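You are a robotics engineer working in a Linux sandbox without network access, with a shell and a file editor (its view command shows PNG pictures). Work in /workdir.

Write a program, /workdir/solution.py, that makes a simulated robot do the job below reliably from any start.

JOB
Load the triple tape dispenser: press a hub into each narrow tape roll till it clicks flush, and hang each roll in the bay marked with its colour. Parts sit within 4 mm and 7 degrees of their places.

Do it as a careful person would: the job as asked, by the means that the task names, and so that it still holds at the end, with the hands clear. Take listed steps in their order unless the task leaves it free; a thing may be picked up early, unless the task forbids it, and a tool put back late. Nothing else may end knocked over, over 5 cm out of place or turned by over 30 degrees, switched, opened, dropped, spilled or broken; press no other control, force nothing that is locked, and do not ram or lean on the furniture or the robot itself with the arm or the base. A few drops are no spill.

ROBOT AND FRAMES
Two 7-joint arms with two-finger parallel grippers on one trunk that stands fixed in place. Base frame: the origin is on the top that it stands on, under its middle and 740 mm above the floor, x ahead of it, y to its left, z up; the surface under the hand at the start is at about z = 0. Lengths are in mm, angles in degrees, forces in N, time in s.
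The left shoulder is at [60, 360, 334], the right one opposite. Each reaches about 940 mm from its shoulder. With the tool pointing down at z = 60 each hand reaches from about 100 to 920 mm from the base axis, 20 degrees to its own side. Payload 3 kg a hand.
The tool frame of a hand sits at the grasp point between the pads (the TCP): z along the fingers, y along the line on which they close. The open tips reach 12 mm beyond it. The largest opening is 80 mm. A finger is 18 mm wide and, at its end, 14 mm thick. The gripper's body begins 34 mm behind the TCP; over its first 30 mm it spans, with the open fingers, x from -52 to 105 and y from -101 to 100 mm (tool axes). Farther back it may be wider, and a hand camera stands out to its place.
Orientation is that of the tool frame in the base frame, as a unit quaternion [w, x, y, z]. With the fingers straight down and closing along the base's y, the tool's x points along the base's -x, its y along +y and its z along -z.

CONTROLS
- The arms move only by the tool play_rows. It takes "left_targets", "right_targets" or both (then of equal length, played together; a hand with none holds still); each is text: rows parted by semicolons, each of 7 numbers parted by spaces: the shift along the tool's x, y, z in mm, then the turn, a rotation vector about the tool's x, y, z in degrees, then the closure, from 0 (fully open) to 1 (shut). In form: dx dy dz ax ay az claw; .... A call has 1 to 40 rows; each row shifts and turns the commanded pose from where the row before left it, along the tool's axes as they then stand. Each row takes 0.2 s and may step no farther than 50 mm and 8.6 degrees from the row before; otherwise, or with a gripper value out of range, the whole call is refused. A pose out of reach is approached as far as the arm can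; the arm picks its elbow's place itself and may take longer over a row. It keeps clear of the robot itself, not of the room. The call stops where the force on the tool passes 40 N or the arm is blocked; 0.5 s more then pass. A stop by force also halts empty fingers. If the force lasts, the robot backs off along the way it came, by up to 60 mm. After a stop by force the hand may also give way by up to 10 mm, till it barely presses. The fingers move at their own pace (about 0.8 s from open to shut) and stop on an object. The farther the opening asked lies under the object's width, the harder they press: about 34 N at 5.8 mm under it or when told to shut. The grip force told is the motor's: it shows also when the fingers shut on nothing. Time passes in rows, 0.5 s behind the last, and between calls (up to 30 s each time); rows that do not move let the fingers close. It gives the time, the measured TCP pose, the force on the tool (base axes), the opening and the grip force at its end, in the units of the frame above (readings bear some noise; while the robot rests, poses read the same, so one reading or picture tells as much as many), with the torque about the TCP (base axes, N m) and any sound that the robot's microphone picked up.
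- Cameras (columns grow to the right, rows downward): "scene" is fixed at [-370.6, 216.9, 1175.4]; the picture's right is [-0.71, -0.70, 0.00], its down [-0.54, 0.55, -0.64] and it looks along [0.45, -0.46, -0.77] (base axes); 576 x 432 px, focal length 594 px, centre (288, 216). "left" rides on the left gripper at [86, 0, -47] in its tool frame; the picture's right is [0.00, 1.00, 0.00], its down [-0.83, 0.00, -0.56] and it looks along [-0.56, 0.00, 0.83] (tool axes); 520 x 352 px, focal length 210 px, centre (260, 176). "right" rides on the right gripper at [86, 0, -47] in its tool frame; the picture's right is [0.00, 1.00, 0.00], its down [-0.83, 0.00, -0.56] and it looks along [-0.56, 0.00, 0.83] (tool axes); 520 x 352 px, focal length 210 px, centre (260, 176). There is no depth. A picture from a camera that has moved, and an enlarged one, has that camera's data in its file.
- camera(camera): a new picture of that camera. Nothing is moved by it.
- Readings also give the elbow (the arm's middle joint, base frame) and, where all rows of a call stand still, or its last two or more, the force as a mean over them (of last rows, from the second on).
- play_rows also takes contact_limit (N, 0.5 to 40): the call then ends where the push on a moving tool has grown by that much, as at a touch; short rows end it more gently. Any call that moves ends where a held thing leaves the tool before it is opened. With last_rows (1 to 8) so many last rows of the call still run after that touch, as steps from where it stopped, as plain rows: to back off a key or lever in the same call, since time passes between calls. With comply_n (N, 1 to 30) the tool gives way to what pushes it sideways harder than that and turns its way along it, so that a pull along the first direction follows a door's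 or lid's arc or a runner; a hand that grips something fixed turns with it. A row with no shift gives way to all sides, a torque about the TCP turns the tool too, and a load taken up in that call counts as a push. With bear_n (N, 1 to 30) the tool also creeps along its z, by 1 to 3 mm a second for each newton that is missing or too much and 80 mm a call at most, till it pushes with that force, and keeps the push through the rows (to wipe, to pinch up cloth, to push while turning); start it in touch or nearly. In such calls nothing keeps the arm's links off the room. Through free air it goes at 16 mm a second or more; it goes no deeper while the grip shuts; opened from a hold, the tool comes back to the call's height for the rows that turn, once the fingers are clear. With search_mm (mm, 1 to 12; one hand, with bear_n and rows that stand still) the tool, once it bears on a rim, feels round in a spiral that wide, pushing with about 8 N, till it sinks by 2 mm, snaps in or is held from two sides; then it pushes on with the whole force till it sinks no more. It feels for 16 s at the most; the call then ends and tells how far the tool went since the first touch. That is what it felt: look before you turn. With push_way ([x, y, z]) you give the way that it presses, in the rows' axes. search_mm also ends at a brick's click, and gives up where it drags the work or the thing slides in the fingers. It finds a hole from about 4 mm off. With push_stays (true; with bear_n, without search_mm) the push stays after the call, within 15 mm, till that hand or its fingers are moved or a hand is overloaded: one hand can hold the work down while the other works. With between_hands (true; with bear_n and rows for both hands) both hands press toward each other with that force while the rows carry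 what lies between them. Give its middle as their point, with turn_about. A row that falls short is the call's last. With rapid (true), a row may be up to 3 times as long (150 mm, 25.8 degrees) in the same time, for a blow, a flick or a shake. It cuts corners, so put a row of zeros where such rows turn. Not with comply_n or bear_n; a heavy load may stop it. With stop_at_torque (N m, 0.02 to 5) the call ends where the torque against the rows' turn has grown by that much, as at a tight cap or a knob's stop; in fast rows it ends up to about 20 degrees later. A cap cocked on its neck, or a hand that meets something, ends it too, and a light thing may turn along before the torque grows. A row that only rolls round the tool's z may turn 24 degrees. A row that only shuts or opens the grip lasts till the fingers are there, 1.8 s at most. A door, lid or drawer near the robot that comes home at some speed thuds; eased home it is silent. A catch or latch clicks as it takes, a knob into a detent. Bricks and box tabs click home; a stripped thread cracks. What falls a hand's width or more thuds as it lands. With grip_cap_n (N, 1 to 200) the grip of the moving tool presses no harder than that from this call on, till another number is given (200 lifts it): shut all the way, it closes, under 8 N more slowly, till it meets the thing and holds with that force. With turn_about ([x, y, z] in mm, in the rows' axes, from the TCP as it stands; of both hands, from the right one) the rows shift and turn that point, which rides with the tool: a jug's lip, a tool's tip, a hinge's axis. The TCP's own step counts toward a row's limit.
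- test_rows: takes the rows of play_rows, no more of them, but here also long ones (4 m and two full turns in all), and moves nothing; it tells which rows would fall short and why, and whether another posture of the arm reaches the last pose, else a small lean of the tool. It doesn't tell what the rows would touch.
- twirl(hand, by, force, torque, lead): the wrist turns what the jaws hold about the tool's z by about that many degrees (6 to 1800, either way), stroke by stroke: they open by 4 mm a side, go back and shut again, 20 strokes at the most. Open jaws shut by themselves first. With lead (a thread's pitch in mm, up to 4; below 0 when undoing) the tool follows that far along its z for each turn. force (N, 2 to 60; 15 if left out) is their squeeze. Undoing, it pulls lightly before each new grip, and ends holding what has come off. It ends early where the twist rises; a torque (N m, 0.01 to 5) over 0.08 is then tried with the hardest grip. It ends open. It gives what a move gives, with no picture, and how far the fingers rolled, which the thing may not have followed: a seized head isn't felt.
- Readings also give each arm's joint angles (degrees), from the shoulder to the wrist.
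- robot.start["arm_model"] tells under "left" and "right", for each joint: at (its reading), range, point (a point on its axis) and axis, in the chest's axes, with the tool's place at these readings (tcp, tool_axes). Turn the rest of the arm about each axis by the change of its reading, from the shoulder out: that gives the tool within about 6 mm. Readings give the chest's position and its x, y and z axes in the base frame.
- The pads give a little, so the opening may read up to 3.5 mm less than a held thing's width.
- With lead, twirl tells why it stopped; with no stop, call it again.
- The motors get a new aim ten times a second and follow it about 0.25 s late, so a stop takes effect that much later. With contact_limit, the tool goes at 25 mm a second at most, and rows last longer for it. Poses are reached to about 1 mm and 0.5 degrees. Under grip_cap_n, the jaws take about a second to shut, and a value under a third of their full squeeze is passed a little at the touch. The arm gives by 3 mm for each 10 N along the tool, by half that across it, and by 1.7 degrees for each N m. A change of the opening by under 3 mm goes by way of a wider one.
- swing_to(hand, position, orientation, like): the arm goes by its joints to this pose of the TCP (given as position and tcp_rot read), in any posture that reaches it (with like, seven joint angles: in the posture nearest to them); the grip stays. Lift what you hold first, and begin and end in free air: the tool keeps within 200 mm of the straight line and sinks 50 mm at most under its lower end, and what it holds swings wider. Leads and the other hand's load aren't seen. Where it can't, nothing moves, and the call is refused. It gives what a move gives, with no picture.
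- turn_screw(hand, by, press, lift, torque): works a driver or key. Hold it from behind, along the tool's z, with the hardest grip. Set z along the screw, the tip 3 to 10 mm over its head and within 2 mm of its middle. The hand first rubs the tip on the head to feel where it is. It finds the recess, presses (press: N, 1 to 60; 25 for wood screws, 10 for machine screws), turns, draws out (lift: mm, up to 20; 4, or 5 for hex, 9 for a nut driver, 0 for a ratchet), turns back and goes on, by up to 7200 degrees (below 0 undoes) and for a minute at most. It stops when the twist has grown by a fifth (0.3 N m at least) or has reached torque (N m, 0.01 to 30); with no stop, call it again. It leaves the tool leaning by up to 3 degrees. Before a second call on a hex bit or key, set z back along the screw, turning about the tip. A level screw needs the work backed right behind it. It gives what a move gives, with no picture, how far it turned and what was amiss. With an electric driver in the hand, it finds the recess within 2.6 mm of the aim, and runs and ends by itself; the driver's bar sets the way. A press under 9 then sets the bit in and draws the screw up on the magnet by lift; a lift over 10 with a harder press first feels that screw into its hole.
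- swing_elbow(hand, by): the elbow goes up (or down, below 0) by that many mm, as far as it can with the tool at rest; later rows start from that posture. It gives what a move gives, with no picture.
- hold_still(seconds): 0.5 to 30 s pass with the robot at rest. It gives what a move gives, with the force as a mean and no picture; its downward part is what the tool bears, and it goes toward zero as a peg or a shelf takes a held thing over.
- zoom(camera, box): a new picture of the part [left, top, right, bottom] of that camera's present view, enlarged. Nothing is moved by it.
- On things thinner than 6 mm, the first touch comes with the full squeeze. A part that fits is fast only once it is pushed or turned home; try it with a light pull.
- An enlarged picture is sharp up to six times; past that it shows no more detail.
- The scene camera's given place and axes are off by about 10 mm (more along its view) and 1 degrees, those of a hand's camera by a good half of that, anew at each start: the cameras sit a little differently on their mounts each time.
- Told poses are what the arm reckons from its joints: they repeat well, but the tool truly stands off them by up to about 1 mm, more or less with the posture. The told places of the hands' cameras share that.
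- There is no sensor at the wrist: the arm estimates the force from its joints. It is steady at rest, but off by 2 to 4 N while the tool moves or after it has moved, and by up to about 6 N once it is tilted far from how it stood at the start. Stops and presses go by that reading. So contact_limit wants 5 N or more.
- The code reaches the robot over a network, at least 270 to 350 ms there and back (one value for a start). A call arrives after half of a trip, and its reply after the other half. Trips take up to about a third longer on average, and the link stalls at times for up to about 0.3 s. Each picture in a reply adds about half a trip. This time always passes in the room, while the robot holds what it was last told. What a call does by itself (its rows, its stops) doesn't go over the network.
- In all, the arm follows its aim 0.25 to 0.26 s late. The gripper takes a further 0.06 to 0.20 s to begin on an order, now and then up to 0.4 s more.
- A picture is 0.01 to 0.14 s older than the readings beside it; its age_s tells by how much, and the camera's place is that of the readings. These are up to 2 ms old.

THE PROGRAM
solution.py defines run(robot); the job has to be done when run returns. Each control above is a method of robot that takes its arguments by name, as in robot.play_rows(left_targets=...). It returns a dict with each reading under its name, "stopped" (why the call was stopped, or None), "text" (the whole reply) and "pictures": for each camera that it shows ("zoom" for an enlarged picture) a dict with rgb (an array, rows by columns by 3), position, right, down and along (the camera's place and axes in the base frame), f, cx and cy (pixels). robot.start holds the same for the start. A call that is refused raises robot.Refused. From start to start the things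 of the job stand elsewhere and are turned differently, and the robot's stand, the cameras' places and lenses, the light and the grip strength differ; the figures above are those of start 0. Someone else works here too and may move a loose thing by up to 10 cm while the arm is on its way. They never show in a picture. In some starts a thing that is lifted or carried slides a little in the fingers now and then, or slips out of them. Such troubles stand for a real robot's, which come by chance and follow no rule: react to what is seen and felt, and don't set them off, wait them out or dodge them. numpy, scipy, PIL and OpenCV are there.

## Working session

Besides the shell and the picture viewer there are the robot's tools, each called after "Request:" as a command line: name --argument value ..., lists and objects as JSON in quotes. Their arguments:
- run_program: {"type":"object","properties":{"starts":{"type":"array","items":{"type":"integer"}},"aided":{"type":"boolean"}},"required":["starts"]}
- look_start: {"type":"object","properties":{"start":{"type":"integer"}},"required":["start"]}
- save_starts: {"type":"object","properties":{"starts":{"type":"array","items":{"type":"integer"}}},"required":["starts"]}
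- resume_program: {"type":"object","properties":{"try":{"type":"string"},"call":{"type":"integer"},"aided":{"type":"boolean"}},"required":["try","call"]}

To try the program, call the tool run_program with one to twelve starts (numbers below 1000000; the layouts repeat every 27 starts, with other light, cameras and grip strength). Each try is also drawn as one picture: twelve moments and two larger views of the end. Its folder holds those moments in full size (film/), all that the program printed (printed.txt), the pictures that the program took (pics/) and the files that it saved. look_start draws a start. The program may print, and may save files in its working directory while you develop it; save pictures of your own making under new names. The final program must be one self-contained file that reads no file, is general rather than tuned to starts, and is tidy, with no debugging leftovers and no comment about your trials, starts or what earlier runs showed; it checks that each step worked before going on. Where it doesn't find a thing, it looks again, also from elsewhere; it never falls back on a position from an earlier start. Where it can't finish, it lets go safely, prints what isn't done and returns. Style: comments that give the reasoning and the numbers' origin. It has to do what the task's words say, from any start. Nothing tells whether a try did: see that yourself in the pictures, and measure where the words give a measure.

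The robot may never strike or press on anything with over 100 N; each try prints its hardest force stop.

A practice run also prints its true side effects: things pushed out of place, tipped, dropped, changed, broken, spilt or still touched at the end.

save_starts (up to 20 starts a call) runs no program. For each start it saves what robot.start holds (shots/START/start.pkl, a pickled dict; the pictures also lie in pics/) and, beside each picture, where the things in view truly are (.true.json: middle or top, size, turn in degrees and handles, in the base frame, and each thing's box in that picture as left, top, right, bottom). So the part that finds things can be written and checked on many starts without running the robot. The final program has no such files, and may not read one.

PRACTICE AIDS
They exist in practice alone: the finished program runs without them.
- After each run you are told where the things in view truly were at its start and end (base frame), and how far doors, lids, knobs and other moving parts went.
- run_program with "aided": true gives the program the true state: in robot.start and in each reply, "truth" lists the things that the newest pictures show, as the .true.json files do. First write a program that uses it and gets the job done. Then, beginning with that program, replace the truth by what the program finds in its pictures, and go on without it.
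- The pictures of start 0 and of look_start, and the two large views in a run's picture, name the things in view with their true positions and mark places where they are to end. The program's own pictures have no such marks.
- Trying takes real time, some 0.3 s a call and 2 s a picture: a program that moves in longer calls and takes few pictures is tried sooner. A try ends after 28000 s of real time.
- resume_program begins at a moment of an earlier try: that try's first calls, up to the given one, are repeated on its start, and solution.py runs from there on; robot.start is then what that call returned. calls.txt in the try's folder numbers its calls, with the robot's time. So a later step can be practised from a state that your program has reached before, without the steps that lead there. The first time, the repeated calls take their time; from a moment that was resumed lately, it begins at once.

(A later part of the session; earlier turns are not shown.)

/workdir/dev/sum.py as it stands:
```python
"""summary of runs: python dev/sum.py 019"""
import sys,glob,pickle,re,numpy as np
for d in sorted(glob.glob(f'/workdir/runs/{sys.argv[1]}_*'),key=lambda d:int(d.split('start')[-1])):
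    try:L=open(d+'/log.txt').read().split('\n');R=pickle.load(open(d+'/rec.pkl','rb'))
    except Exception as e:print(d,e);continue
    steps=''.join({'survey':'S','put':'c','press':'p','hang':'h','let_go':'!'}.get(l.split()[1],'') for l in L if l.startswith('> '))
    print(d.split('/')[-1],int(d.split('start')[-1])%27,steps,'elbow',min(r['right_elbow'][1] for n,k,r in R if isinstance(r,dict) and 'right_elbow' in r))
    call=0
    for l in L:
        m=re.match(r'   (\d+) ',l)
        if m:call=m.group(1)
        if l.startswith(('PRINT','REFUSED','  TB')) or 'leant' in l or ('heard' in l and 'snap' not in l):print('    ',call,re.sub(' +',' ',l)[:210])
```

Request:
run_program --starts '[237,81,83,85,88,90,93,95,97,100,105,106]' --aided true

```text
start 237: the program ran to its end; ended at 1209 s after 512 calls; force stops 0; side effects: none; picture: runs/028_start237/film.png
truly, at the start (base frame, mm): triple tape dispenser middle [312.0, -431.0, 46.0], turned 88.0 degrees; narrow red tape roll middle [331.0, -795.0, 24.0], turned -17.0 degrees; narrow green tape roll middle [149.0, -759.0, 24.0], turned -13.0 degrees; narrow yellow tape roll middle [114.0, -565.0, 19.0], turned 168.0 degrees; tape hub middle [145.0, -130.0, 21.0], turned -109.0 degrees; tape hub middle [368.0, -228.0, 24.0], turned 77.0 degrees; tape hub middle [264.0, -259.0, 24.0], turned 77.0 degrees; tape roll board middle [252.0, -687.0, 6.0], turned -105.0 degrees; hub board middle [322.0, -217.0, 6.0], turned -103.0 degrees
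truly, at the end (base frame, mm): triple tape dispenser middle [312.0, -431.0, 46.0], turned 88.0 degrees; narrow red tape roll middle [276.0, -480.0, 70.0], turned -2.0 degrees; narrow green tape roll middle [278.0, -428.0, 70.0], turned 178.0 degrees; narrow yellow tape roll middle [278.0, -381.0, 70.0], turned 178.0 degrees; tape hub middle [278.0, -428.0, 70.0], turned -2.0 degrees; tape hub middle [276.0, -480.0, 70.0], turned -2.0 degrees; tape hub middle [278.0, -381.0, 70.0], turned -2.0 degrees; tape loading leaflet middle [556.0, -488.0, 133.0], turned -90.0 degrees; hub board middle [322.0, -217.0, 6.0], turned -103.0 degrees
Setback: practice drop
Setback: practice drop
Setback: the green roll does not sit in the hand as it should
Setback: not found: the green roll
Setback: not found: the green roll
Setback: the green roll does not sit in the hand as it should
Setback: the green roll does not sit in the hand as it should
Setback: the green roll does not sit in the hand as it should
Setback: the green roll has moved
Setback: practice drop
Setback: not found: the green roll

start 81: the program ran to its end; ended at 2705 s after 1250 calls; force stops 0; side effects: none; picture: runs/028_start81/film.png
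truly, at the start (base frame, mm): triple tape dispenser middle [322.0, -369.0, 46.0], turned -93.0 degrees; narrow red tape roll middle [341.0, -743.0, 24.0], turned -157.0 degrees; narrow green tape roll middle [108.0, -695.0, 21.0], turned 140.0 degrees; narrow yellow tape roll middle [132.0, -533.0, 20.0], turned 171.0 degrees; tape hub middle [454.0, -171.0, 21.0], turned -79.0 degrees; tape hub middle [129.0, -137.0, 21.0], turned 93.0 degrees; tape hub middle [253.0, -214.0, 24.0], turned 90.0 degrees; steel roller middle [300.0, 13.0, 23.0], turned 90.0 degrees; tape loading leaflet middle [614.0, -370.0, 133.0], turned -90.0 degrees; tape roll board middle [264.0, -643.0, 6.0], turned -104.0 degrees; steel roller middle [300.0, 75.0, 23.0], turned 90.0 degrees; hub board middle [300.0, -160.0, 6.0], turned -90.0 degrees; roller board middle [300.0, 75.0, 7.0], turned -90.0 degrees; rubber roller middle [300.0, 137.0, 23.0], turned 90.0 degrees; thumb nut middle [450.0, 245.0, 8.0], turned 90.0 degrees
truly, at the end (base frame, mm): triple tape dispenser middle [322.0, -369.0, 46.0], turned -93.0 degrees; narrow red tape roll middle [359.0, -320.0, 70.0], turned -3.0 degrees; narrow green tape roll middle [357.0, -369.0, 70.0], turned -2.0 degrees; narrow yellow tape roll middle [359.0, -772.0, 21.0], turned 32.0 degrees; tape hub middle [359.0, -320.0, 70.0], turned 177.0 degrees; tape hub middle [357.0, -369.0, 70.0], turned 178.0 degrees; tape hub middle [287.0, -414.0, 83.0], turned -108.0 degrees; tape roll board middle [264.0, -643.0, 6.0], turned -104.0 degrees; tape loading leaflet middle [614.0, -370.0, 133.0], turned -90.0 degrees
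hand): the held thing left the tool; the commanded pose is now the measured one)
Setback: the right hand did not get there (stopped in row 10 (right hand): the held thing left the tool; the commanded pose is now the measured one)
Setback: not found: a hub
Setback: a hub is no longer where it was
Setback: practice drop
Setback: practice drop
Setback: not found: the green roll
Setback: not found: the green roll
Setback: not found: the green roll
Setback: the hand cannot get at the parts that are left
Setback: the hand cannot get at the parts that are left
Setback: the hand cannot get at the parts that are left
Setback: the hand cannot get at the parts that are left
Setback: the hand cannot get at the parts that are left
Setback: the hand cannot get at the parts that are left
Setback: the right hand did not get there (stopped in row 5 (right hand): the held thing left the tool; the commanded pose is now the measured one)
Setback: the hand cannot get at the parts that are left
Setback: the hand cannot get at the parts that are left
Setback: the hand cannot get at the parts that are left
Setback: the right hand did not get there (stopped in row 5 (right hand): the held thing left the tool; the commanded pose is now the measured one)
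Setback: the hand cannot get at the parts that are left
Setback: the yellow roll has slipped out of the hand
Setback: the right hand did not get there (stopped in row 2 (right hand): the held thing left the tool; the commanded pose is now the measured one)
Setback: the yellow roll has slipped out of the hand
Setback: the yellow roll has slipped out of the hand
Setback: the hand cannot get at the parts that are left
Setback: the yellow roll does not sit in the hand as it should
Setback: the hand cannot get at the parts that are left
Setback: the hand cannot get at the parts that are left
Setback: the hand cannot get at the parts that are left
Setback: the right hand did not get there (stopped in row 1 (right hand): the held thing left the tool; the commanded pose is now the measured one)
Setback: the hand cannot get at the parts that are left
Setback: the hand cannot get at the parts that are left
Setback: the right hand did not get there (stopped in row 1 (right hand): the held thing left the tool; the commanded pose is now the measured one)
Setback: the right hand did not get there (stopped in row 1 (right hand): the held thing left the tool; the commanded pose is now the measured one)
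Not done: no roll hangs in these bays: yellow

start 83: the program ran to its end; ended at 587 s after 272 calls; force stops 0; side effects: none; picture: runs/028_start83/film.png
truly, at the start (base frame, mm): triple tape dispenser middle [268.0, 19.0, 46.0], turned -87.0 degrees; narrow red tape roll middle [465.0, -282.0, 24.0], turned 6.0 degrees; narrow green tape roll middle [330.0, -408.0, 20.0], turned -56.0 degrees; narrow yellow tape roll middle [288.0, -182.0, 24.0], turned -162.0 degrees; tape hub middle [257.0, 318.0, 24.0], turned 78.0 degrees; tape hub middle [337.0, 245.0, 24.0], turned 78.0 degrees; tape hub middle [234.0, 212.0, 24.0], turned 78.0 degrees; tape loading leaflet middle [614.0, 30.0, 133.0], turned -90.0 degrees; tape roll board middle [357.0, -243.0, 6.0], turned -82.0 degrees; steel roller middle [300.0, 413.0, 23.0], turned 90.0 degrees; steel roller middle [300.0, 475.0, 23.0], turned 90.0 degrees
truly, at the end (base frame, mm): triple tape dispenser middle [268.0, 19.0, 46.0], turned -87.0 degrees; narrow red tape roll middle [300.0, 73.0, 70.0], turned -176.0 degrees; narrow green tape roll middle [303.0, 22.0, 70.0], turned -177.0 degrees; narrow yellow tape roll middle [306.0, -27.0, 70.0], turned 4.0 degrees; tape hub middle [306.0, -27.0, 70.0], turned -176.0 degrees; tape hub middle [303.0, 22.0, 70.0], turned 3.0 degrees; tape hub middle [300.0, 73.0, 70.0], turned -176.0 degrees; tape loading leaflet middle [607.0, 61.0, 133.0], turned -90.0 degrees; hub board middle [292.0, 255.0, 6.0], turned -102.0 degrees; steel roller middle [300.0, 413.0, 23.0], turned 90.0 degrees
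Setback: practice drop
Setback: practice drop
Setback: practice drop

start 85: the program ran to its end; ended at 747 s after 347 calls; force stops 0; side effects: none; picture: runs/028_start85/film.png
truly, at the start (base frame, mm): triple tape dispenser middle [326.0, -352.0, 46.0], turned -91.0 degrees; narrow red tape roll middle [404.0, -512.0, 24.0], turned -83.0 degrees; narrow green tape roll middle [269.0, -761.0, 20.0], turned 103.0 degrees; narrow yellow tape roll middle [119.0, -550.0, 19.0], turned -130.0 degrees; tape hub middle [197.0, -66.0, 24.0], turned 87.0 degrees; tape hub middle [288.0, -124.0, 24.0], turned 87.0 degrees; tape hub middle [192.0, -174.0, 24.0], turned 87.0 degrees; tape loading leaflet middle [582.0, -325.0, 133.0], turned -90.0 degrees; steel roller middle [300.0, 13.0, 23.0], turned 90.0 degrees; steel roller middle [300.0, 75.0, 23.0], turned 90.0 degrees; hub board middle [241.0, -122.0, 6.0], turned -93.0 degrees; roller board middle [300.0, 75.0, 7.0], turned -90.0 degrees; rubber roller middle [300.0, 137.0, 23.0], turned 90.0 degrees
truly, at the end (base frame, mm): triple tape dispenser middle [326.0, -352.0, 46.0], turned -91.0 degrees; narrow red tape roll middle [361.0, -304.0, 70.0], turned 179.0 degrees; narrow green tape roll middle [360.0, -353.0, 70.0], turned 179.0 degrees; narrow yellow tape roll middle [360.0, -404.0, 70.0], turned -1.0 degrees; tape hub middle [360.0, -353.0, 70.0], turned -1.0 degrees; tape hub middle [361.0, -304.0, 70.0], turned -1.0 degrees; tape hub middle [360.0, -404.0, 70.0], turned 179.0 degrees; tape loading leaflet middle [601.0, -324.0, 133.0], turned -86.0 degrees; hub board middle [241.0, -122.0, 6.0], turned -93.0 degrees; steel roller middle [300.0, 13.0, 23.0], turned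 90.0 degrees; tape roll board middle [285.0, -602.0, 6.0], turned -89.0 degrees
Setback: practice drop
Setback: the right hand did not get there (stopped in row 5 (right hand): the held thing left the tool; the commanded pose is now the measured one)
Setback: practice drop
Setback: practice drop
Setback: the fingers missed the yellow roll

start 88: the program ran to its end; ended at 738 s after 333 calls; force stops 0; side effects: none; picture: runs/028_start88/film.png
truly, at the start (base frame, mm): triple tape dispenser middle [282.0, -351.0, 46.0], turned -90.0 degrees; narrow red tape roll middle [331.0, -535.0, 24.0], turned -104.0 degrees; narrow green tape roll middle [169.0, -732.0, 21.0], turned -91.0 degrees; narrow yellow tape roll middle [124.0, -535.0, 21.0], turned 56.0 degrees; tape hub middle [267.0, -95.0, 24.0], turned 90.0 degrees; tape hub middle [461.0, -258.0, 21.0], turned 179.0 degrees; tape hub middle [267.0, -203.0, 24.0], turned 90.0 degrees; tape loading leaflet middle [615.0, -397.0, 133.0], turned -91.0 degrees; tape roll board middle [264.0, -598.0, 6.0], turned -89.0 degrees; hub board middle [314.0, -149.0, 6.0], turned -90.0 degrees; steel roller middle [300.0, 13.0, 23.0], turned 90.0 degrees
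truly, at the end (base frame, mm): triple tape dispenser middle [282.0, -351.0, 46.0], turned -90.0 degrees; narrow red tape roll middle [318.0, -301.0, 70.0], turned 180.0 degrees; narrow green tape roll middle [316.0, -352.0, 70.0], turned 0.0 degrees; narrow yellow tape roll middle [317.0, -400.0, 70.0], turned 0.0 degrees; tape hub middle [318.0, -301.0, 70.0], turned 180.0 degrees; tape hub middle [316.0, -352.0, 70.0], turned -180.0 degrees; tape hub middle [317.0, -400.0, 70.0], turned 0.0 degrees; hub board middle [314.0, -149.0, 6.0], turned -90.0 degrees; tape loading leaflet middle [619.0, -395.0, 133.0], turned -90.0 degrees; steel roller middle [300.0, 13.0, 23.0], turned 90.0 degrees; tape roll board middle [264.0, -598.0, 6.0], turned -89.0 degrees
Setback: practice drop
Setback: practice drop
Setback: practice drop
Setback: the yellow roll does not sit in the hand as it should

start 90: the program ran to its end; ended at 1217 s after 519 calls; force stops 2, the hardest at 40 N; side effects: none; picture: runs/028_start90/film.png
truly, at the start (base frame, mm): triple tape dispenser middle [310.0, -329.0, 46.0], turned -90.0 degrees; narrow red tape roll middle [291.0, -540.0, 24.0], turned 62.0 degrees; narrow green tape roll middle [178.0, -728.0, 22.0], turned -175.0 degrees; narrow yellow tape roll middle [95.0, -600.0, 24.0], turned 98.0 degrees; tape hub middle [173.0, -31.0, 24.0], turned 84.0 degrees; tape hub middle [261.0, -94.0, 24.0], turned 84.0 degrees; tape hub middle [162.0, -138.0, 24.0], turned 84.0 degrees; tape loading leaflet middle [545.0, -254.0, 133.0], turned -90.0 degrees; tape roll board middle [197.0, -587.0, 6.0], turned -88.0 degrees
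truly, at the end (base frame, mm): triple tape dispenser middle [310.0, -329.0, 46.0], turned -90.0 degrees; narrow red tape roll middle [345.0, -279.0, 70.0], turned 180.0 degrees; narrow green tape roll middle [344.0, -330.0, 70.0], turned 1.0 degrees; narrow yellow tape roll middle [627.0, -528.0, 54.0], turned 4.0 degrees; tape hub middle [344.0, -330.0, 70.0], turned 1.0 degrees; tape hub middle [627.0, -528.0, 54.0], turned -176.0 degrees; tape loading leaflet middle [575.0, -264.0, 133.0], turned -82.0 degrees; tape roll board middle [197.0, -587.0, 6.0], turned -88.0 degrees
Setback: the green roll has moved
Setback: the green roll has moved
Setback: practice drop
Setback: practice drop
Setback: the green roll has moved
Setback: practice drop
Setback: not found: the yellow roll
Setback: the right hand did not get there (stopped in row 4 (right hand): the force on the tool passed its limit at 40 N (the readings are from after the stop); the commanded pose is now the measured one)
Setback: the right hand did not get there (stopped in row 1 (right hand): the force on the tool passed its limit at 40 N (the readings are from after the stop); the commanded pose is now the measured one)
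Setback: not found: the yellow roll
Setback: the fingers met something on the way to the yellow roll
Setback: the fingers met something on the way to the yellow roll
Setback: not found: the yellow roll
Setback: the fingers met something on the way to the yellow roll
Not done: no roll hangs in these bays: yellow

start 93: the program ran to its end; ended at 1198 s after 469 calls; force stops 0; side effects: none; picture: runs/028_start93/film.png
truly, at the start (base frame, mm): triple tape dispenser middle [278.0, -64.0, 46.0], turned 93.0 degrees; narrow red tape roll middle [442.0, -455.0, 24.0], turned 108.0 degrees; narrow green tape roll middle [240.0, -510.0, 20.0], turned -101.0 degrees; narrow yellow tape roll middle [283.0, -293.0, 24.0], turned -169.0 degrees; tape hub middle [189.0, 223.0, 24.0], turned 80.0 degrees; tape hub middle [273.0, 154.0, 24.0], turned 80.0 degrees; tape hub middle [171.0, 116.0, 24.0], turned 80.0 degrees; tape loading leaflet middle [591.0, -38.0, 133.0], turned -90.0 degrees; tape roll board middle [344.0, -362.0, 6.0], turned -89.0 degrees
truly, at the end (base frame, mm): triple tape dispenser middle [278.0, -64.0, 46.0], turned 93.0 degrees; narrow red tape roll middle [246.0, -115.0, 70.0], turned 3.0 degrees; narrow green tape roll middle [686.0, -322.0, 54.0], turned 11.0 degrees; narrow yellow tape roll middle [377.0, -250.0, 66.0], turned -135.0 degrees; tape hub middle [246.0, -115.0, 70.0], turned -177.0 degrees; tape hub middle [377.0, -250.0, 66.0], turned 45.0 degrees; tape roll board middle [344.0, -362.0, 6.0], turned -89.0 degrees; tape loading leaflet middle [625.0, -37.0, 133.0], turned -82.0 degrees
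Setback: practice drop
Setback: practice drop
Setback: the fingers met something on the way to the green roll
Setback: not found: the green roll
Setback: practice drop
Setback: the fingers met something on the way to the green roll
Setback: not found: the green roll
Setback: not found: the green roll
Setback: the fingers met something on the way to the green roll
Setback: not found: the green roll
Setback: not found: the green roll
Setback: the fingers met something on the way to the green roll
Setback: not found: the green roll
Not done: no roll hangs in these bays: green, yellow

start 95: the program ran to its end; ended at 847 s after 391 calls; force stops 0; side effects: none; picture: runs/028_start95/film.png
truly, at the start (base frame, mm): triple tape dispenser middle [304.0, -56.0, 46.0], turned -93.0 degrees; narrow red tape roll middle [372.0, -223.0, 24.0], turned 101.0 degrees; narrow green tape roll middle [258.0, -390.0, 24.0], turned -142.0 degrees; narrow yellow tape roll middle [219.0, -232.0, 21.0], turned -91.0 degrees; tape hub middle [202.0, 207.0, 24.0], turned 92.0 degrees; tape hub middle [298.0, 157.0, 24.0], turned 92.0 degrees; tape hub middle [206.0, 100.0, 24.0], turned 92.0 degrees; tape roll board middle [364.0, -316.0, 6.0], turned -85.0 degrees; tape loading leaflet middle [614.0, -70.0, 133.0], turned -90.0 degrees
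truly, at the end (base frame, mm): triple tape dispenser middle [304.0, -56.0, 46.0], turned -93.0 degrees; narrow red tape roll middle [341.0, -8.0, 70.0], turned -2.0 degrees; narrow green tape roll middle [339.0, -59.0, 70.0], turned 176.0 degrees; narrow yellow tape roll middle [336.0, -108.0, 70.0], turned -4.0 degrees; tape hub middle [341.0, -8.0, 70.0], turned -2.0 degrees; tape hub middle [336.0, -108.0, 70.0], turned 176.0 degrees; tape hub middle [339.0, -59.0, 70.0], turned -4.0 degrees; tape loading leaflet middle [591.0, 41.0, 133.0], turned -88.0 degrees; hub board middle [251.0, 155.0, 6.0], turned -88.0 degrees; steel roller middle [300.0, 313.0, 23.0], turned 90.0 degrees; tape roll board middle [364.0, -316.0, 6.0], turned -85.0 degrees
Setback: the right hand did not get there (stopped in row 8 (right hand): the held thing left the tool; the commanded pose is now the measured one)
Setback: the right hand did not get there (stopped in row 21 (right hand): the held thing left the tool; the commanded pose is now the measured one)
Setback: practice drop
Setback: the right hand did not get there (None)
Setback: the right hand did not get there (None)
Setback: practice drop
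Setback: practice drop

start 97: the program ran to its end; ended at 709 s after 337 calls; force stops 0; side effects: none; picture: runs/028_start97/film.png
truly, at the start (base frame, mm): triple tape dispenser middle [289.0, -376.0, 46.0], turned -83.0 degrees; narrow red tape roll middle [358.0, -706.0, 24.0], turned 57.0 degrees; narrow green tape roll middle [144.0, -753.0, 21.0], turned 128.0 degrees; narrow yellow tape roll middle [226.0, -556.0, 24.0], turned 178.0 degrees; tape hub middle [239.0, -72.0, 24.0], turned 85.0 degrees; tape hub middle [328.0, -133.0, 24.0], turned 85.0 degrees; tape hub middle [230.0, -179.0, 24.0], turned 85.0 degrees; tape loading leaflet middle [553.0, -294.0, 133.0], turned -86.0 degrees; tape roll board middle [271.0, -638.0, 6.0], turned -102.0 degrees; steel roller middle [300.0, 13.0, 23.0], turned 90.0 degrees
truly, at the end (base frame, mm): triple tape dispenser middle [289.0, -376.0, 46.0], turned -83.0 degrees; narrow red tape roll middle [318.0, -322.0, 70.0], turned -173.0 degrees; narrow green tape roll middle [323.0, -373.0, 70.0], turned 7.0 degrees; narrow yellow tape roll middle [329.0, -421.0, 70.0], turned -173.0 degrees; tape hub middle [323.0, -373.0, 70.0], turned -173.0 degrees; tape hub middle [318.0, -322.0, 70.0], turned 7.0 degrees; tape hub middle [329.0, -421.0, 70.0], turned 7.0 degrees; tape loading leaflet middle [553.0, -294.0, 133.0], turned -86.0 degrees; hub board middle [281.0, -129.0, 6.0], turned -95.0 degrees; steel roller middle [300.0, 13.0, 23.0], turned 90.0 degrees
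Setback: the green roll has moved
Setback: the green roll has moved
Setback: practice drop
Setback: practice drop
Setback: practice drop

start 100: the program ran to its end; ended at 634 s after 303 calls; force stops 0; side effects: none; picture: runs/028_start100/film.png
truly, at the start (base frame, mm): triple tape dispenser middle [345.0, 78.0, 46.0], turned 89.0 degrees; narrow red tape roll middle [431.0, -201.0, 24.0], turned -5.0 degrees; narrow green tape roll middle [184.0, -243.0, 21.0], turned 43.0 degrees; narrow yellow tape roll middle [271.0, -87.0, 24.0], turned -171.0 degrees; tape hub middle [288.0, 332.0, 24.0], turned 95.0 degrees; tape hub middle [387.0, 287.0, 24.0], turned 95.0 degrees; tape hub middle [298.0, 225.0, 24.0], turned 95.0 degrees; tape loading leaflet middle [609.0, 94.0, 133.0], turned -94.0 degrees; steel roller middle [300.0, 463.0, 23.0], turned 90.0 degrees; roller board middle [300.0, 525.0, 7.0], turned -90.0 degrees; tape roll board middle [331.0, -158.0, 6.0], turned -91.0 degrees; hub board middle [340.0, 283.0, 6.0], turned -85.0 degrees; thumb nut middle [450.0, 695.0, 8.0], turned 90.0 degrees; thumb nut middle [450.0, 770.0, 8.0], turned 90.0 degrees
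truly, at the end (base frame, mm): triple tape dispenser middle [345.0, 78.0, 46.0], turned 89.0 degrees; narrow red tape roll middle [309.0, 29.0, 70.0], turned -1.0 degrees; narrow green tape roll middle [311.0, 79.0, 70.0], turned 179.0 degrees; narrow yellow tape roll middle [312.0, 130.0, 70.0], turned -1.0 degrees; tape hub middle [309.0, 29.0, 70.0], turned 179.0 degrees; tape hub middle [312.0, 130.0, 70.0], turned 179.0 degrees; tape hub middle [311.0, 79.0, 70.0], turned 179.0 degrees; hub board middle [340.0, 283.0, 6.0], turned -85.0 degrees; tape loading leaflet middle [611.0, 95.0, 133.0], turned -93.0 degrees; tape roll board middle [331.0, -158.0, 6.0], turned -91.0 degrees; steel roller middle [300.0, 463.0, 23.0], turned 90.0 degrees
Setback: practice drop
Setback: the right hand did not get there (stopped in row 1 (right hand): the held thing left the tool; the commanded pose is now the measured one)
Setback: practice drop
Setback: practice drop

start 105: the program ran to its end; ended at 838 s after 355 calls; force stops 2, the hardest at 40 N; side effects: none; picture: runs/028_start105/film.png
truly, at the start (base frame, mm): triple tape dispenser middle [291.0, -322.0, 46.0], turned -99.0 degrees; narrow red tape roll middle [361.0, -585.0, 24.0], turned 60.0 degrees; narrow green tape roll middle [171.0, -738.0, 21.0], turned 130.0 degrees; narrow yellow tape roll middle [200.0, -544.0, 24.0], turned -162.0 degrees; tape hub middle [245.0, -52.0, 24.0], turned 85.0 degrees; tape hub middle [335.0, -114.0, 24.0], turned 85.0 degrees; tape hub middle [237.0, -160.0, 24.0], turned 85.0 degrees; tape loading leaflet middle [543.0, -265.0, 133.0], turned -86.0 degrees; tape roll board middle [270.0, -605.0, 6.0], turned -82.0 degrees
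truly, at the end (base frame, mm): triple tape dispenser middle [291.0, -322.0, 46.0], turned -99.0 degrees; narrow red tape roll middle [633.0, -532.0, 54.0], turned -161.0 degrees; narrow green tape roll middle [265.0, -691.0, 66.0], turned 44.0 degrees; narrow yellow tape roll middle [200.0, -544.0, 24.0], turned -163.0 degrees; tape hub middle [633.0, -532.0, 54.0], turned -161.0 degrees; tape hub middle [265.0, -691.0, 66.0], turned -136.0 degrees; tape hub middle [200.0, -544.0, 24.0], turned -15.0 degrees; tape loading leaflet middle [568.0, -259.0, 133.0], turned -80.0 degrees; tape roll board middle [270.0, -605.0, 6.0], turned -82.0 degrees
Setback: practice drop
Setback: practice drop
Setback: the right hand did not get there (stopped in row 4 (right hand): the force on the tool passed its limit at 40 N (the readings are from after the stop); the commanded pose is now the measured one)
Setback: the right hand did not get there (stopped in row 4 (right hand): the force on the tool passed its limit at 40 N (the readings are from after the stop); the commanded pose is now the measured one)
Setback: the red roll has moved
Setback: the fingers met something on the way to the red roll
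Setback: the fingers met something on the way to the red roll
Setback: the fingers met something on the way to the red roll
Setback: the fingers met something on the way to the red roll
Setback: not found: the green roll
Not done: no roll hangs in these bays: red, green, yellow

start 106: the program ran to its end; ended at 730 s after 335 calls; force stops 0; side effects: none; picture: runs/028_start106/film.png
truly, at the start (base frame, mm): triple tape dispenser middle [318.0, 32.0, 46.0], turned -87.0 degrees; narrow red tape roll middle [403.0, -305.0, 24.0], turned -32.0 degrees; narrow green tape roll middle [220.0, -288.0, 24.0], turned -29.0 degrees; narrow yellow tape roll middle [298.0, -147.0, 24.0], turned 173.0 degrees; tape hub middle [249.0, 292.0, 24.0], turned 85.0 degrees; tape hub middle [338.0, 229.0, 24.0], turned 85.0 degrees; tape hub middle [239.0, 184.0, 24.0], turned 85.0 degrees; tape loading leaflet middle [615.0, 24.0, 133.0], turned -91.0 degrees; steel roller middle [300.0, 413.0, 23.0], turned 90.0 degrees; hub board middle [291.0, 234.0, 6.0], turned -95.0 degrees; tape roll board middle [335.0, -232.0, 6.0], turned -107.0 degrees; steel roller middle [300.0, 475.0, 23.0], turned 90.0 degrees; roller board middle [300.0, 475.0, 7.0], turned -90.0 degrees; rubber roller middle [300.0, 537.0, 23.0], turned 90.0 degrees; thumb nut middle [450.0, 645.0, 8.0], turned 90.0 degrees
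truly, at the end (base frame, mm): triple tape dispenser middle [318.0, 32.0, 46.0], turned -87.0 degrees; narrow red tape roll middle [352.0, 85.0, 70.0], turned -177.0 degrees; narrow green tape roll middle [354.0, 32.0, 70.0], turned 3.0 degrees; narrow yellow tape roll middle [356.0, -17.0, 70.0], turned -177.0 degrees; tape hub middle [356.0, -17.0, 70.0], turned 3.0 degrees; tape hub middle [354.0, 32.0, 70.0], turned -177.0 degrees; tape hub middle [352.0, 85.0, 70.0], turned 3.0 degrees; hub board middle [291.0, 234.0, 6.0], turned -95.0 degrees; tape loading leaflet middle [632.0, 23.0, 133.0], turned -93.0 degrees; steel roller middle [300.0, 413.0, 23.0], turned 90.0 degrees
Setback: the right hand did not get there (stopped in row 10 (right hand): the held thing left the tool; the commanded pose is now the measured one)
Setback: practice drop
Setback: practice drop
Setback: practice drop
Setback: the right hand did not get there (stopped in row 3 (right hand): the arm was blocked; the commanded pose is now the measured one)
```

```bash
cd /workdir; python dev/sum.py 028 | cut -c1-130 | grep -v "practice drop" | head -150; grep -n BENCH runs/028_start81/log.txt | head -8 | cut -c1-260
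```

```text
028_start81 0 Sc!Scc!!pp!Sp!S!Sp!Sc!Schc!S!S!S!Sh!S!S!S!S!Sccc!Sc!Sccc!Scc!Scc!Sc!Sccc!Sc!Sccc!Scc!Sc!Sccc!Scc!Sccc!Scc!Scc!Sc!Scc
     42 PRINT Setback: the right hand did not get there (stopped in row 8 (right hand): the held thing left the tool; the commande
     84 PRINT Setback: the yellow roll has moved
     90 PRINT Setback: the yellow roll has moved
     128 PRINT Setback: the right hand did not get there (stopped in row 5 (right hand): the held thing left the tool; the command
     149 PRINT Setback: the right hand did not get there (stopped in row 10 (right hand): the held thing left the tool; the comman
     178 PRINT Setback: not found: a hub
     214 PRINT Setback: a hub is no longer where it was
     260 PRINT ROLL the red roll [ 335.9 -690.1 66. ] 22 39
     341 PRINT ROLL the green roll [ 162.9 -723.3 66. ] -45 23
     362 PRINT Setback: not found: the green roll
     379 PRINT Setback: not found: the green roll
     396 PRINT Setback: not found: the green roll
     422 PRINT Setback: the hand cannot get at the parts that are left
     434 PRINT Setback: the hand cannot get at the parts that are left
     441 PRINT Setback: the hand cannot get at the parts that are left
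     450 PRINT Setback: the hand cannot get at the parts that are left
     459 PRINT Setback: the hand cannot get at the parts that are left
     507 PRINT Setback: the hand cannot get at the parts that are left
     541 PRINT Setback: the right hand did not get there (stopped in row 5 (right hand): the held thing left the tool; the command
     590 PRINT Setback: the hand cannot get at the parts that are left
     627 PRINT Setback: the hand cannot get at the parts that are left
     664 PRINT Setback: the hand cannot get at the parts that are left
     685 PRINT Setback: the right hand did not get there (stopped in row 5 (right hand): the held thing left the tool; the command
     740 PRINT Setback: the hand cannot get at the parts that are left
     766 PRINT Setback: the yellow roll has slipped out of the hand
     811 PRINT Setback: the right hand did not get there (stopped in row 2 (right hand): the held thing left the tool; the command
     845 PRINT Setback: the yellow roll has slipped out of the hand
     867 PRINT Setback: the yellow roll has slipped out of the hand
     916 PRINT Setback: the hand cannot get at the parts that are left
     953 PRINT Setback: the yellow roll does not sit in the hand as it should
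     1008 PRINT Setback: the hand cannot get at the parts that are left
     1049 PRINT Setback: the hand cannot get at the parts that are left
     1090 PRINT Setback: the hand cannot get at the parts that are left
     1115 PRINT Setback: the right hand did not get there (stopped in row 1 (right hand): the held thing left the tool; the comman
     1156 PRINT Setback: the hand cannot get at the parts that are left
     1193 PRINT Setback: the hand cannot get at the parts that are left
     1226 PRINT Setback: the right hand did not get there (stopped in row 1 (right hand): the held thing left the tool; the comman
     1247 PRINT Setback: the right hand did not get there (stopped in row 1 (right hand): the held thing left the tool; the comman
     1250 PRINT Not done: no roll hangs in these bays: yellow
028_start83 2 Sccpppc!Shc!Shc!ShS elbow -434.0
     127 PRINT ROLL the red roll [ 416.1 -274.8 66. ] -1 19
     183 PRINT ROLL the green roll [ 415.1 -277.4 66. ] -1 29
     231 PRINT ROLL the yellow roll [ 325.3 -180.2 66. ] -90 30
028_start85 4 Scccpppc!Sc!Shc!Shc!S!SchS elbow -554.1
     139 PRINT ROLL the red roll [ 360.4 -631.6 66. ] 23 24
     171 PRINT Setback: the right hand did not get there (stopped in row 5 (right hand): the held thing left the tool; the command
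     225 PRINT ROLL the green roll [ 253.1 -700.4 66. ] 45 37
     277 PRINT ROLL the yellow roll [ 315.9 -570.3 66. ] 46 39
     297 PRINT Setback: the fingers missed the yellow roll
028_start88 7 Scccpppc!Schc!Shc!Sc!SchS elbow -583.1
     139 PRINT ROLL the red roll [ 348.9 -623.2 66. ] 45 22
     203 PRINT ROLL the green roll [ 229.8 -694.8 66. ] 45 33
     260 PRINT ROLL the yellow roll [ 310.5 -628.5 66. ] -23 25
     281 PRINT Setback: the yellow roll does not sit in the hand as it should
028_start90 9 Scc!!cpppc!Schc!S!hc!S!S!S!S!S!S!S!S! elbow -581.9
     62 PRINT Setback: the green roll has moved
     68 PRINT Setback: the green roll has moved
     180 PRINT ROLL the red roll [ 283.4 -610.1 66. ] 45 24
     248 PRINT ROLL the green roll [ 114.6 -686.6 66. ] -45 24
     269 PRINT Setback: the green roll has moved
     314 PRINT ROLL the yellow roll [ 269.8 -616.4 66. ] 24 27
     338 PRINT Setback: not found: the yellow roll
     367 PRINT Setback: the right hand did not get there (stopped in row 4 (right hand): the force on the tool passed its limit at
     404 PRINT Setback: the right hand did not get there (stopped in row 1 (right hand): the force on the tool passed its limit at
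     423 PRINT Setback: not found: the yellow roll
     444 PRINT Setback: the fingers met something on the way to the yellow roll
     471 PRINT Setback: the fingers met something on the way to the yellow roll
     493 PRINT Setback: not found: the yellow roll
     516 PRINT Setback: the fingers met something on the way to the yellow roll
     519 PRINT Not done: no roll hangs in these bays: yellow
028_start93 12 Sccpppc!Schc!S!S!Sc!S!S!S!S!S!S!S!S! elbow -514.0
     131 PRINT ROLL the red roll [ 421.6 -398.2 66. ] 23 26
     196 PRINT ROLL the green roll [ 423.5 -399.4 66. ] 21 22
     223 PRINT Setback: the fingers met something on the way to the green roll
     245 PRINT Setback: not found: the green roll
     289 PRINT ROLL the yellow roll [ 310.2 -317.3 66. ] 45 23
     316 PRINT Setback: the fingers met something on the way to the green roll
     338 PRINT Setback: not found: the green roll
     359 PRINT Setback: not found: the green roll
     382 PRINT Setback: the fingers met something on the way to the green roll
     402 PRINT Setback: not found: the green roll
     421 PRINT Setback: not found: the green roll
     448 PRINT Setback: the fingers met something on the way to the green roll
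     468 PRINT Setback: not found: the green roll
     469 PRINT Not done: no roll hangs in these bays: green, yellow
028_start95 14 Scc!Sccp!Sppccpc!S!S!Shc!Shc!ShS elbow -513.9
     48 PRINT Setback: the right hand did not get there (stopped in row 8 (right hand): the held thing left the tool; the commande
     98  98 go play r t210.5 cpu0.2 [423.4, -254.2, 196.4] F [0, -1, 1] op 0.0 q [35, -17, -20, 159, -8, 37, 11] ['heard: thud', '
     98 PRINT Setback: the right hand did not get there (stopped in row 21 (right hand): the held thing left the tool; the command
     216 PRINT ROLL the red roll [ 422.8 -350.2 66. ] -1 27
     237 PRINT Setback: the right hand did not get there (None)
     240 PRINT Setback: the right hand did not get there (None)
     293 PRINT ROLL the green roll [ 423.6 -347.8 66. ] 0 37
     353 PRINT ROLL the yellow roll [ 423.9 -346.1 66. ] 0 33
028_start97 16 Sc!!cpppc!Schc!Schc!SchS elbow -612.9
     46 PRINT Setback: the green roll has moved
     52 PRINT Setback: the green roll has moved
     150 PRINT ROLL the red roll [ 345.2 -684.9 66. ] 22 19
     215 PRINT ROLL the green roll [ 170.8 -720. 66. ] -44 26
     290 PRINT ROLL the yellow roll [ 298.1 -624.6 66. ] 45 39
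028_start100 19 Sccpppc!Schc!Sc!Shc!ShS elbow -395.0
     125 PRINT ROLL the red roll [ 365. -130.7 66. ] 45 40
     176 PRINT Setback: the right hand did not get there (stopped in row 1 (right hand): the held thing left the tool; the command
     209 PRINT ROLL the green roll [ 365.5 -184.9 66. ] -44 35
     262 PRINT ROLL the yellow roll [305.4 -98.8 66. ] 68 26
028_start105 24 Sccpppc!Sc!S!S!S!!S!S!S!S! elbow -576.0
     139 PRINT ROLL the red roll [ 344.8 -631.3 66. ] 22 38
     180 PRINT ROLL the green roll [ 246.3 -710. 66. ] 45 22
     209 PRINT Setback: the right hand did not get there (stopped in row 4 (right hand): the force on the tool passed its limit at
     230 PRINT Setback: the right hand did not get there (stopped in row 4 (right hand): the force on the tool passed its limit at
     250 PRINT Setback: the red roll has moved
     258 PRINT Setback: the fingers met something on the way to the red roll
     282 PRINT Setback: the fingers met something on the way to the red roll
     305 PRINT Setback: the fingers met something on the way to the red roll
     332 PRINT Setback: the fingers met something on the way to the red roll
     354 PRINT Setback: not found: the green roll
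     355 PRINT Not done: no roll hangs in these bays: red, green, yellow
028_start106 25 Sccp!Scpppc!Schc!Shc!S!ShS elbow -426.0
     59  59 go play r t135.6 cpu0.2 [370.6, 96.8, 169.7] F [0, 1, 1] op 0.0 q [41, 14, 15, 127, -6, 39, 11] ['heard: thud', 'stopp
     59 PRINT Setback: the right hand did not get there (stopped in row 10 (right hand): the held thing left the tool; the command
     152 PRINT ROLL the red roll [ 407.9 -285.7 66. ] 22 37
     224 PRINT ROLL the green roll [ 410.3 -287.4 66. ] 22 30
     273 PRINT ROLL the yellow roll [ 325.7 -173.2 66. ] 46 31
     294  294 go play r t647.2 cpu0.2 [466.8, -14.9, 120.4] F [0, 1, 0] op 49.8 q [38, 50, 3, 77, 0, 108, 36] ['the right wrist le
     294 PRINT Setback: the right hand did not get there (stopped in row 3 (right hand): the arm was blocked; the commanded pose i
     312  312 go play r t685.2 cpu0.2 [477.0, -18.4, 111.4] F [0, 1, -1] op 49.8 q [36, 52, 4, 75, -1, 108, 36] ['the right wrist 
028_start237 21 Scccpppc!Shc!Sch!S!S!Sh!Sh!Sh!S!c!S!ShhS elbow -612.9
     145 PRINT ROLL the red roll [ 324.8 -735.6 66. ] 22 36
     209 PRINT ROLL the green roll [ 149.1 -767. 66. ] -45 38
     256 PRINT Setback: the green roll does not sit in the hand as it should
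     279 PRINT Setback: not found: the green roll
     302 PRINT Setback: not found: the green roll
     329 PRINT Setback: the green roll does not sit in the hand as it should
     359 PRINT Setback: the green roll does not sit in the hand as it should
     391 PRINT Setback: the green roll does not sit in the hand as it should
     412 PRINT Setback: the green roll has moved
     437 PRINT ROLL the yellow roll [ 280.9 -672.2 66. ] 46 29
     460 PRINT Setback: not found: the green roll
53:  BENCH [red[ 340.6 -743.9   24. ]t0.0,green[ 107.5 -695.    22.8]t9.8,yellow[ 131.4 -533.3   20.9]t8.9,hub[ 453.4 -171.5   21. ]t0.0,hub[ 252.4 -214.    24. ]t0.0,hub[ 127.8 -136.7   21. ]t0.0] P[ 321.4 -368.7   -0. ]t0.0 P[ 263.  -643.2    0. ]t0.0 set()
112:  BENCH [red[ 340.9 -743.7   24. ]t0.0,green[ 131.1 -705.2   24. ]t0.0,yellow[ 131.  -533.1   20.1]t8.9,hub[ 453.7 -171.1   21. ]t0.0,hub[ 252.8 -213.8   24. ]t0.0,hub[ 128.  -136.6   21. ]t0.0] P[ 321.8 -368.8   -0. ]t0.0 P[ 263.4 -643.     0. ]t0.0 set()
292:  BENCH [red[ 322.2 -659.2   24. ]t0.0,green[ 187.1 -698.    24. ]t0.0,yellow[  50.9 -536.9   12. ]t0.0,hub[ 127.8 -136.5   21. ]t0.0,hub[ 250.9 -215.5   24. ]t0.0] P[ 321.1 -369.8    0. ]t0.0 P[ 262.8 -642.9    0. ]t0.0 {'red'}
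411:  BENCH [red[ 322.5 -659.1   24. ]t0.0,green[ 187.3 -698.2   24. ]t0.0,yellow[  51.1 -537.2   12. ]t0.0,hub[ 129.6 -138.2   24. ]t0.0,hub[ 340.5 -347.8   96.7]t14.1] P[ 322.5 -369.6   -0. ]t0.0 P[ 263. -643.    0.]t0.0 {'red'}
538:  BENCH [red[ 322.2 -658.8   24. ]t0.0,green[ 187.4 -699.9   24. ]t0.0,yellow[  51.2 -536.9   12. ]t0.0,hub[ 283.4 -401.8   92.2]t44.4] P[ 321.8 -369.3    0. ]t0.0 P[ 263.1 -642.8    0. ]t0.0 {'green', 'red'}
664:  BENCH [red[ 642.4 -704.8   21. ]t0.0,green[ 187.5 -700.    24. ]t0.0,yellow[  51.  -536.8   12. ]t0.0,hub[ 283.5 -401.6   92.5]t44.3] P[ 321.6 -369.1    0. ]t0.0 P[ 263.2 -642.9    0. ]t0.0 {'green', 'red'}
1102:  BENCH [red[ 358.4 -320.4   70.5]t89.9,green[ 177.5 -744.4   59.4]t88.9,yellow[  51.  -536.9   12. ]t0.0,hub[ 283.5 -401.6   92.1]t44.3] P[ 321.4 -368.8   -0. ]t0.0 P[ 263. -643.    0.]t0.0 {'green', 'red'}
1177:  BENCH [red[ 358.3 -320.7   70.7]t89.7,green[ 354.2 -368.8   72.5]t89.5,yellow[  50.7 -536.9   12. ]t0.0,hub[ 286.6 -413.9   83.1]t28.8] P[ 321.3 -369.5    0. ]t0.0 P[ 262.9 -643.1    0. ]t0.0 {'green', 'red'}
```

```bash
cd /workdir; ls runs/028_start81/film; python - <<'E'
from PIL import Image
ims=[Image.open(f'/workdir/runs/028_start{s}/film.png').crop((0,600,1280,1000)) for s in (81,90,93)]
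o=Image.new('RGB',(1280,1200))
for i,m in enumerate(ims):o.paste(m,(0,400*i))
o.save('/tmp/a.png')
E
```

```text
00_0s.png
01_70s.png
02_156s.png
03_249s.png
04_395s.png
05_611s.png
06_950s.png
07_1175s.png
08_1452s.png
09_1790s.png
10_2439s.png
11_2705s.png
```

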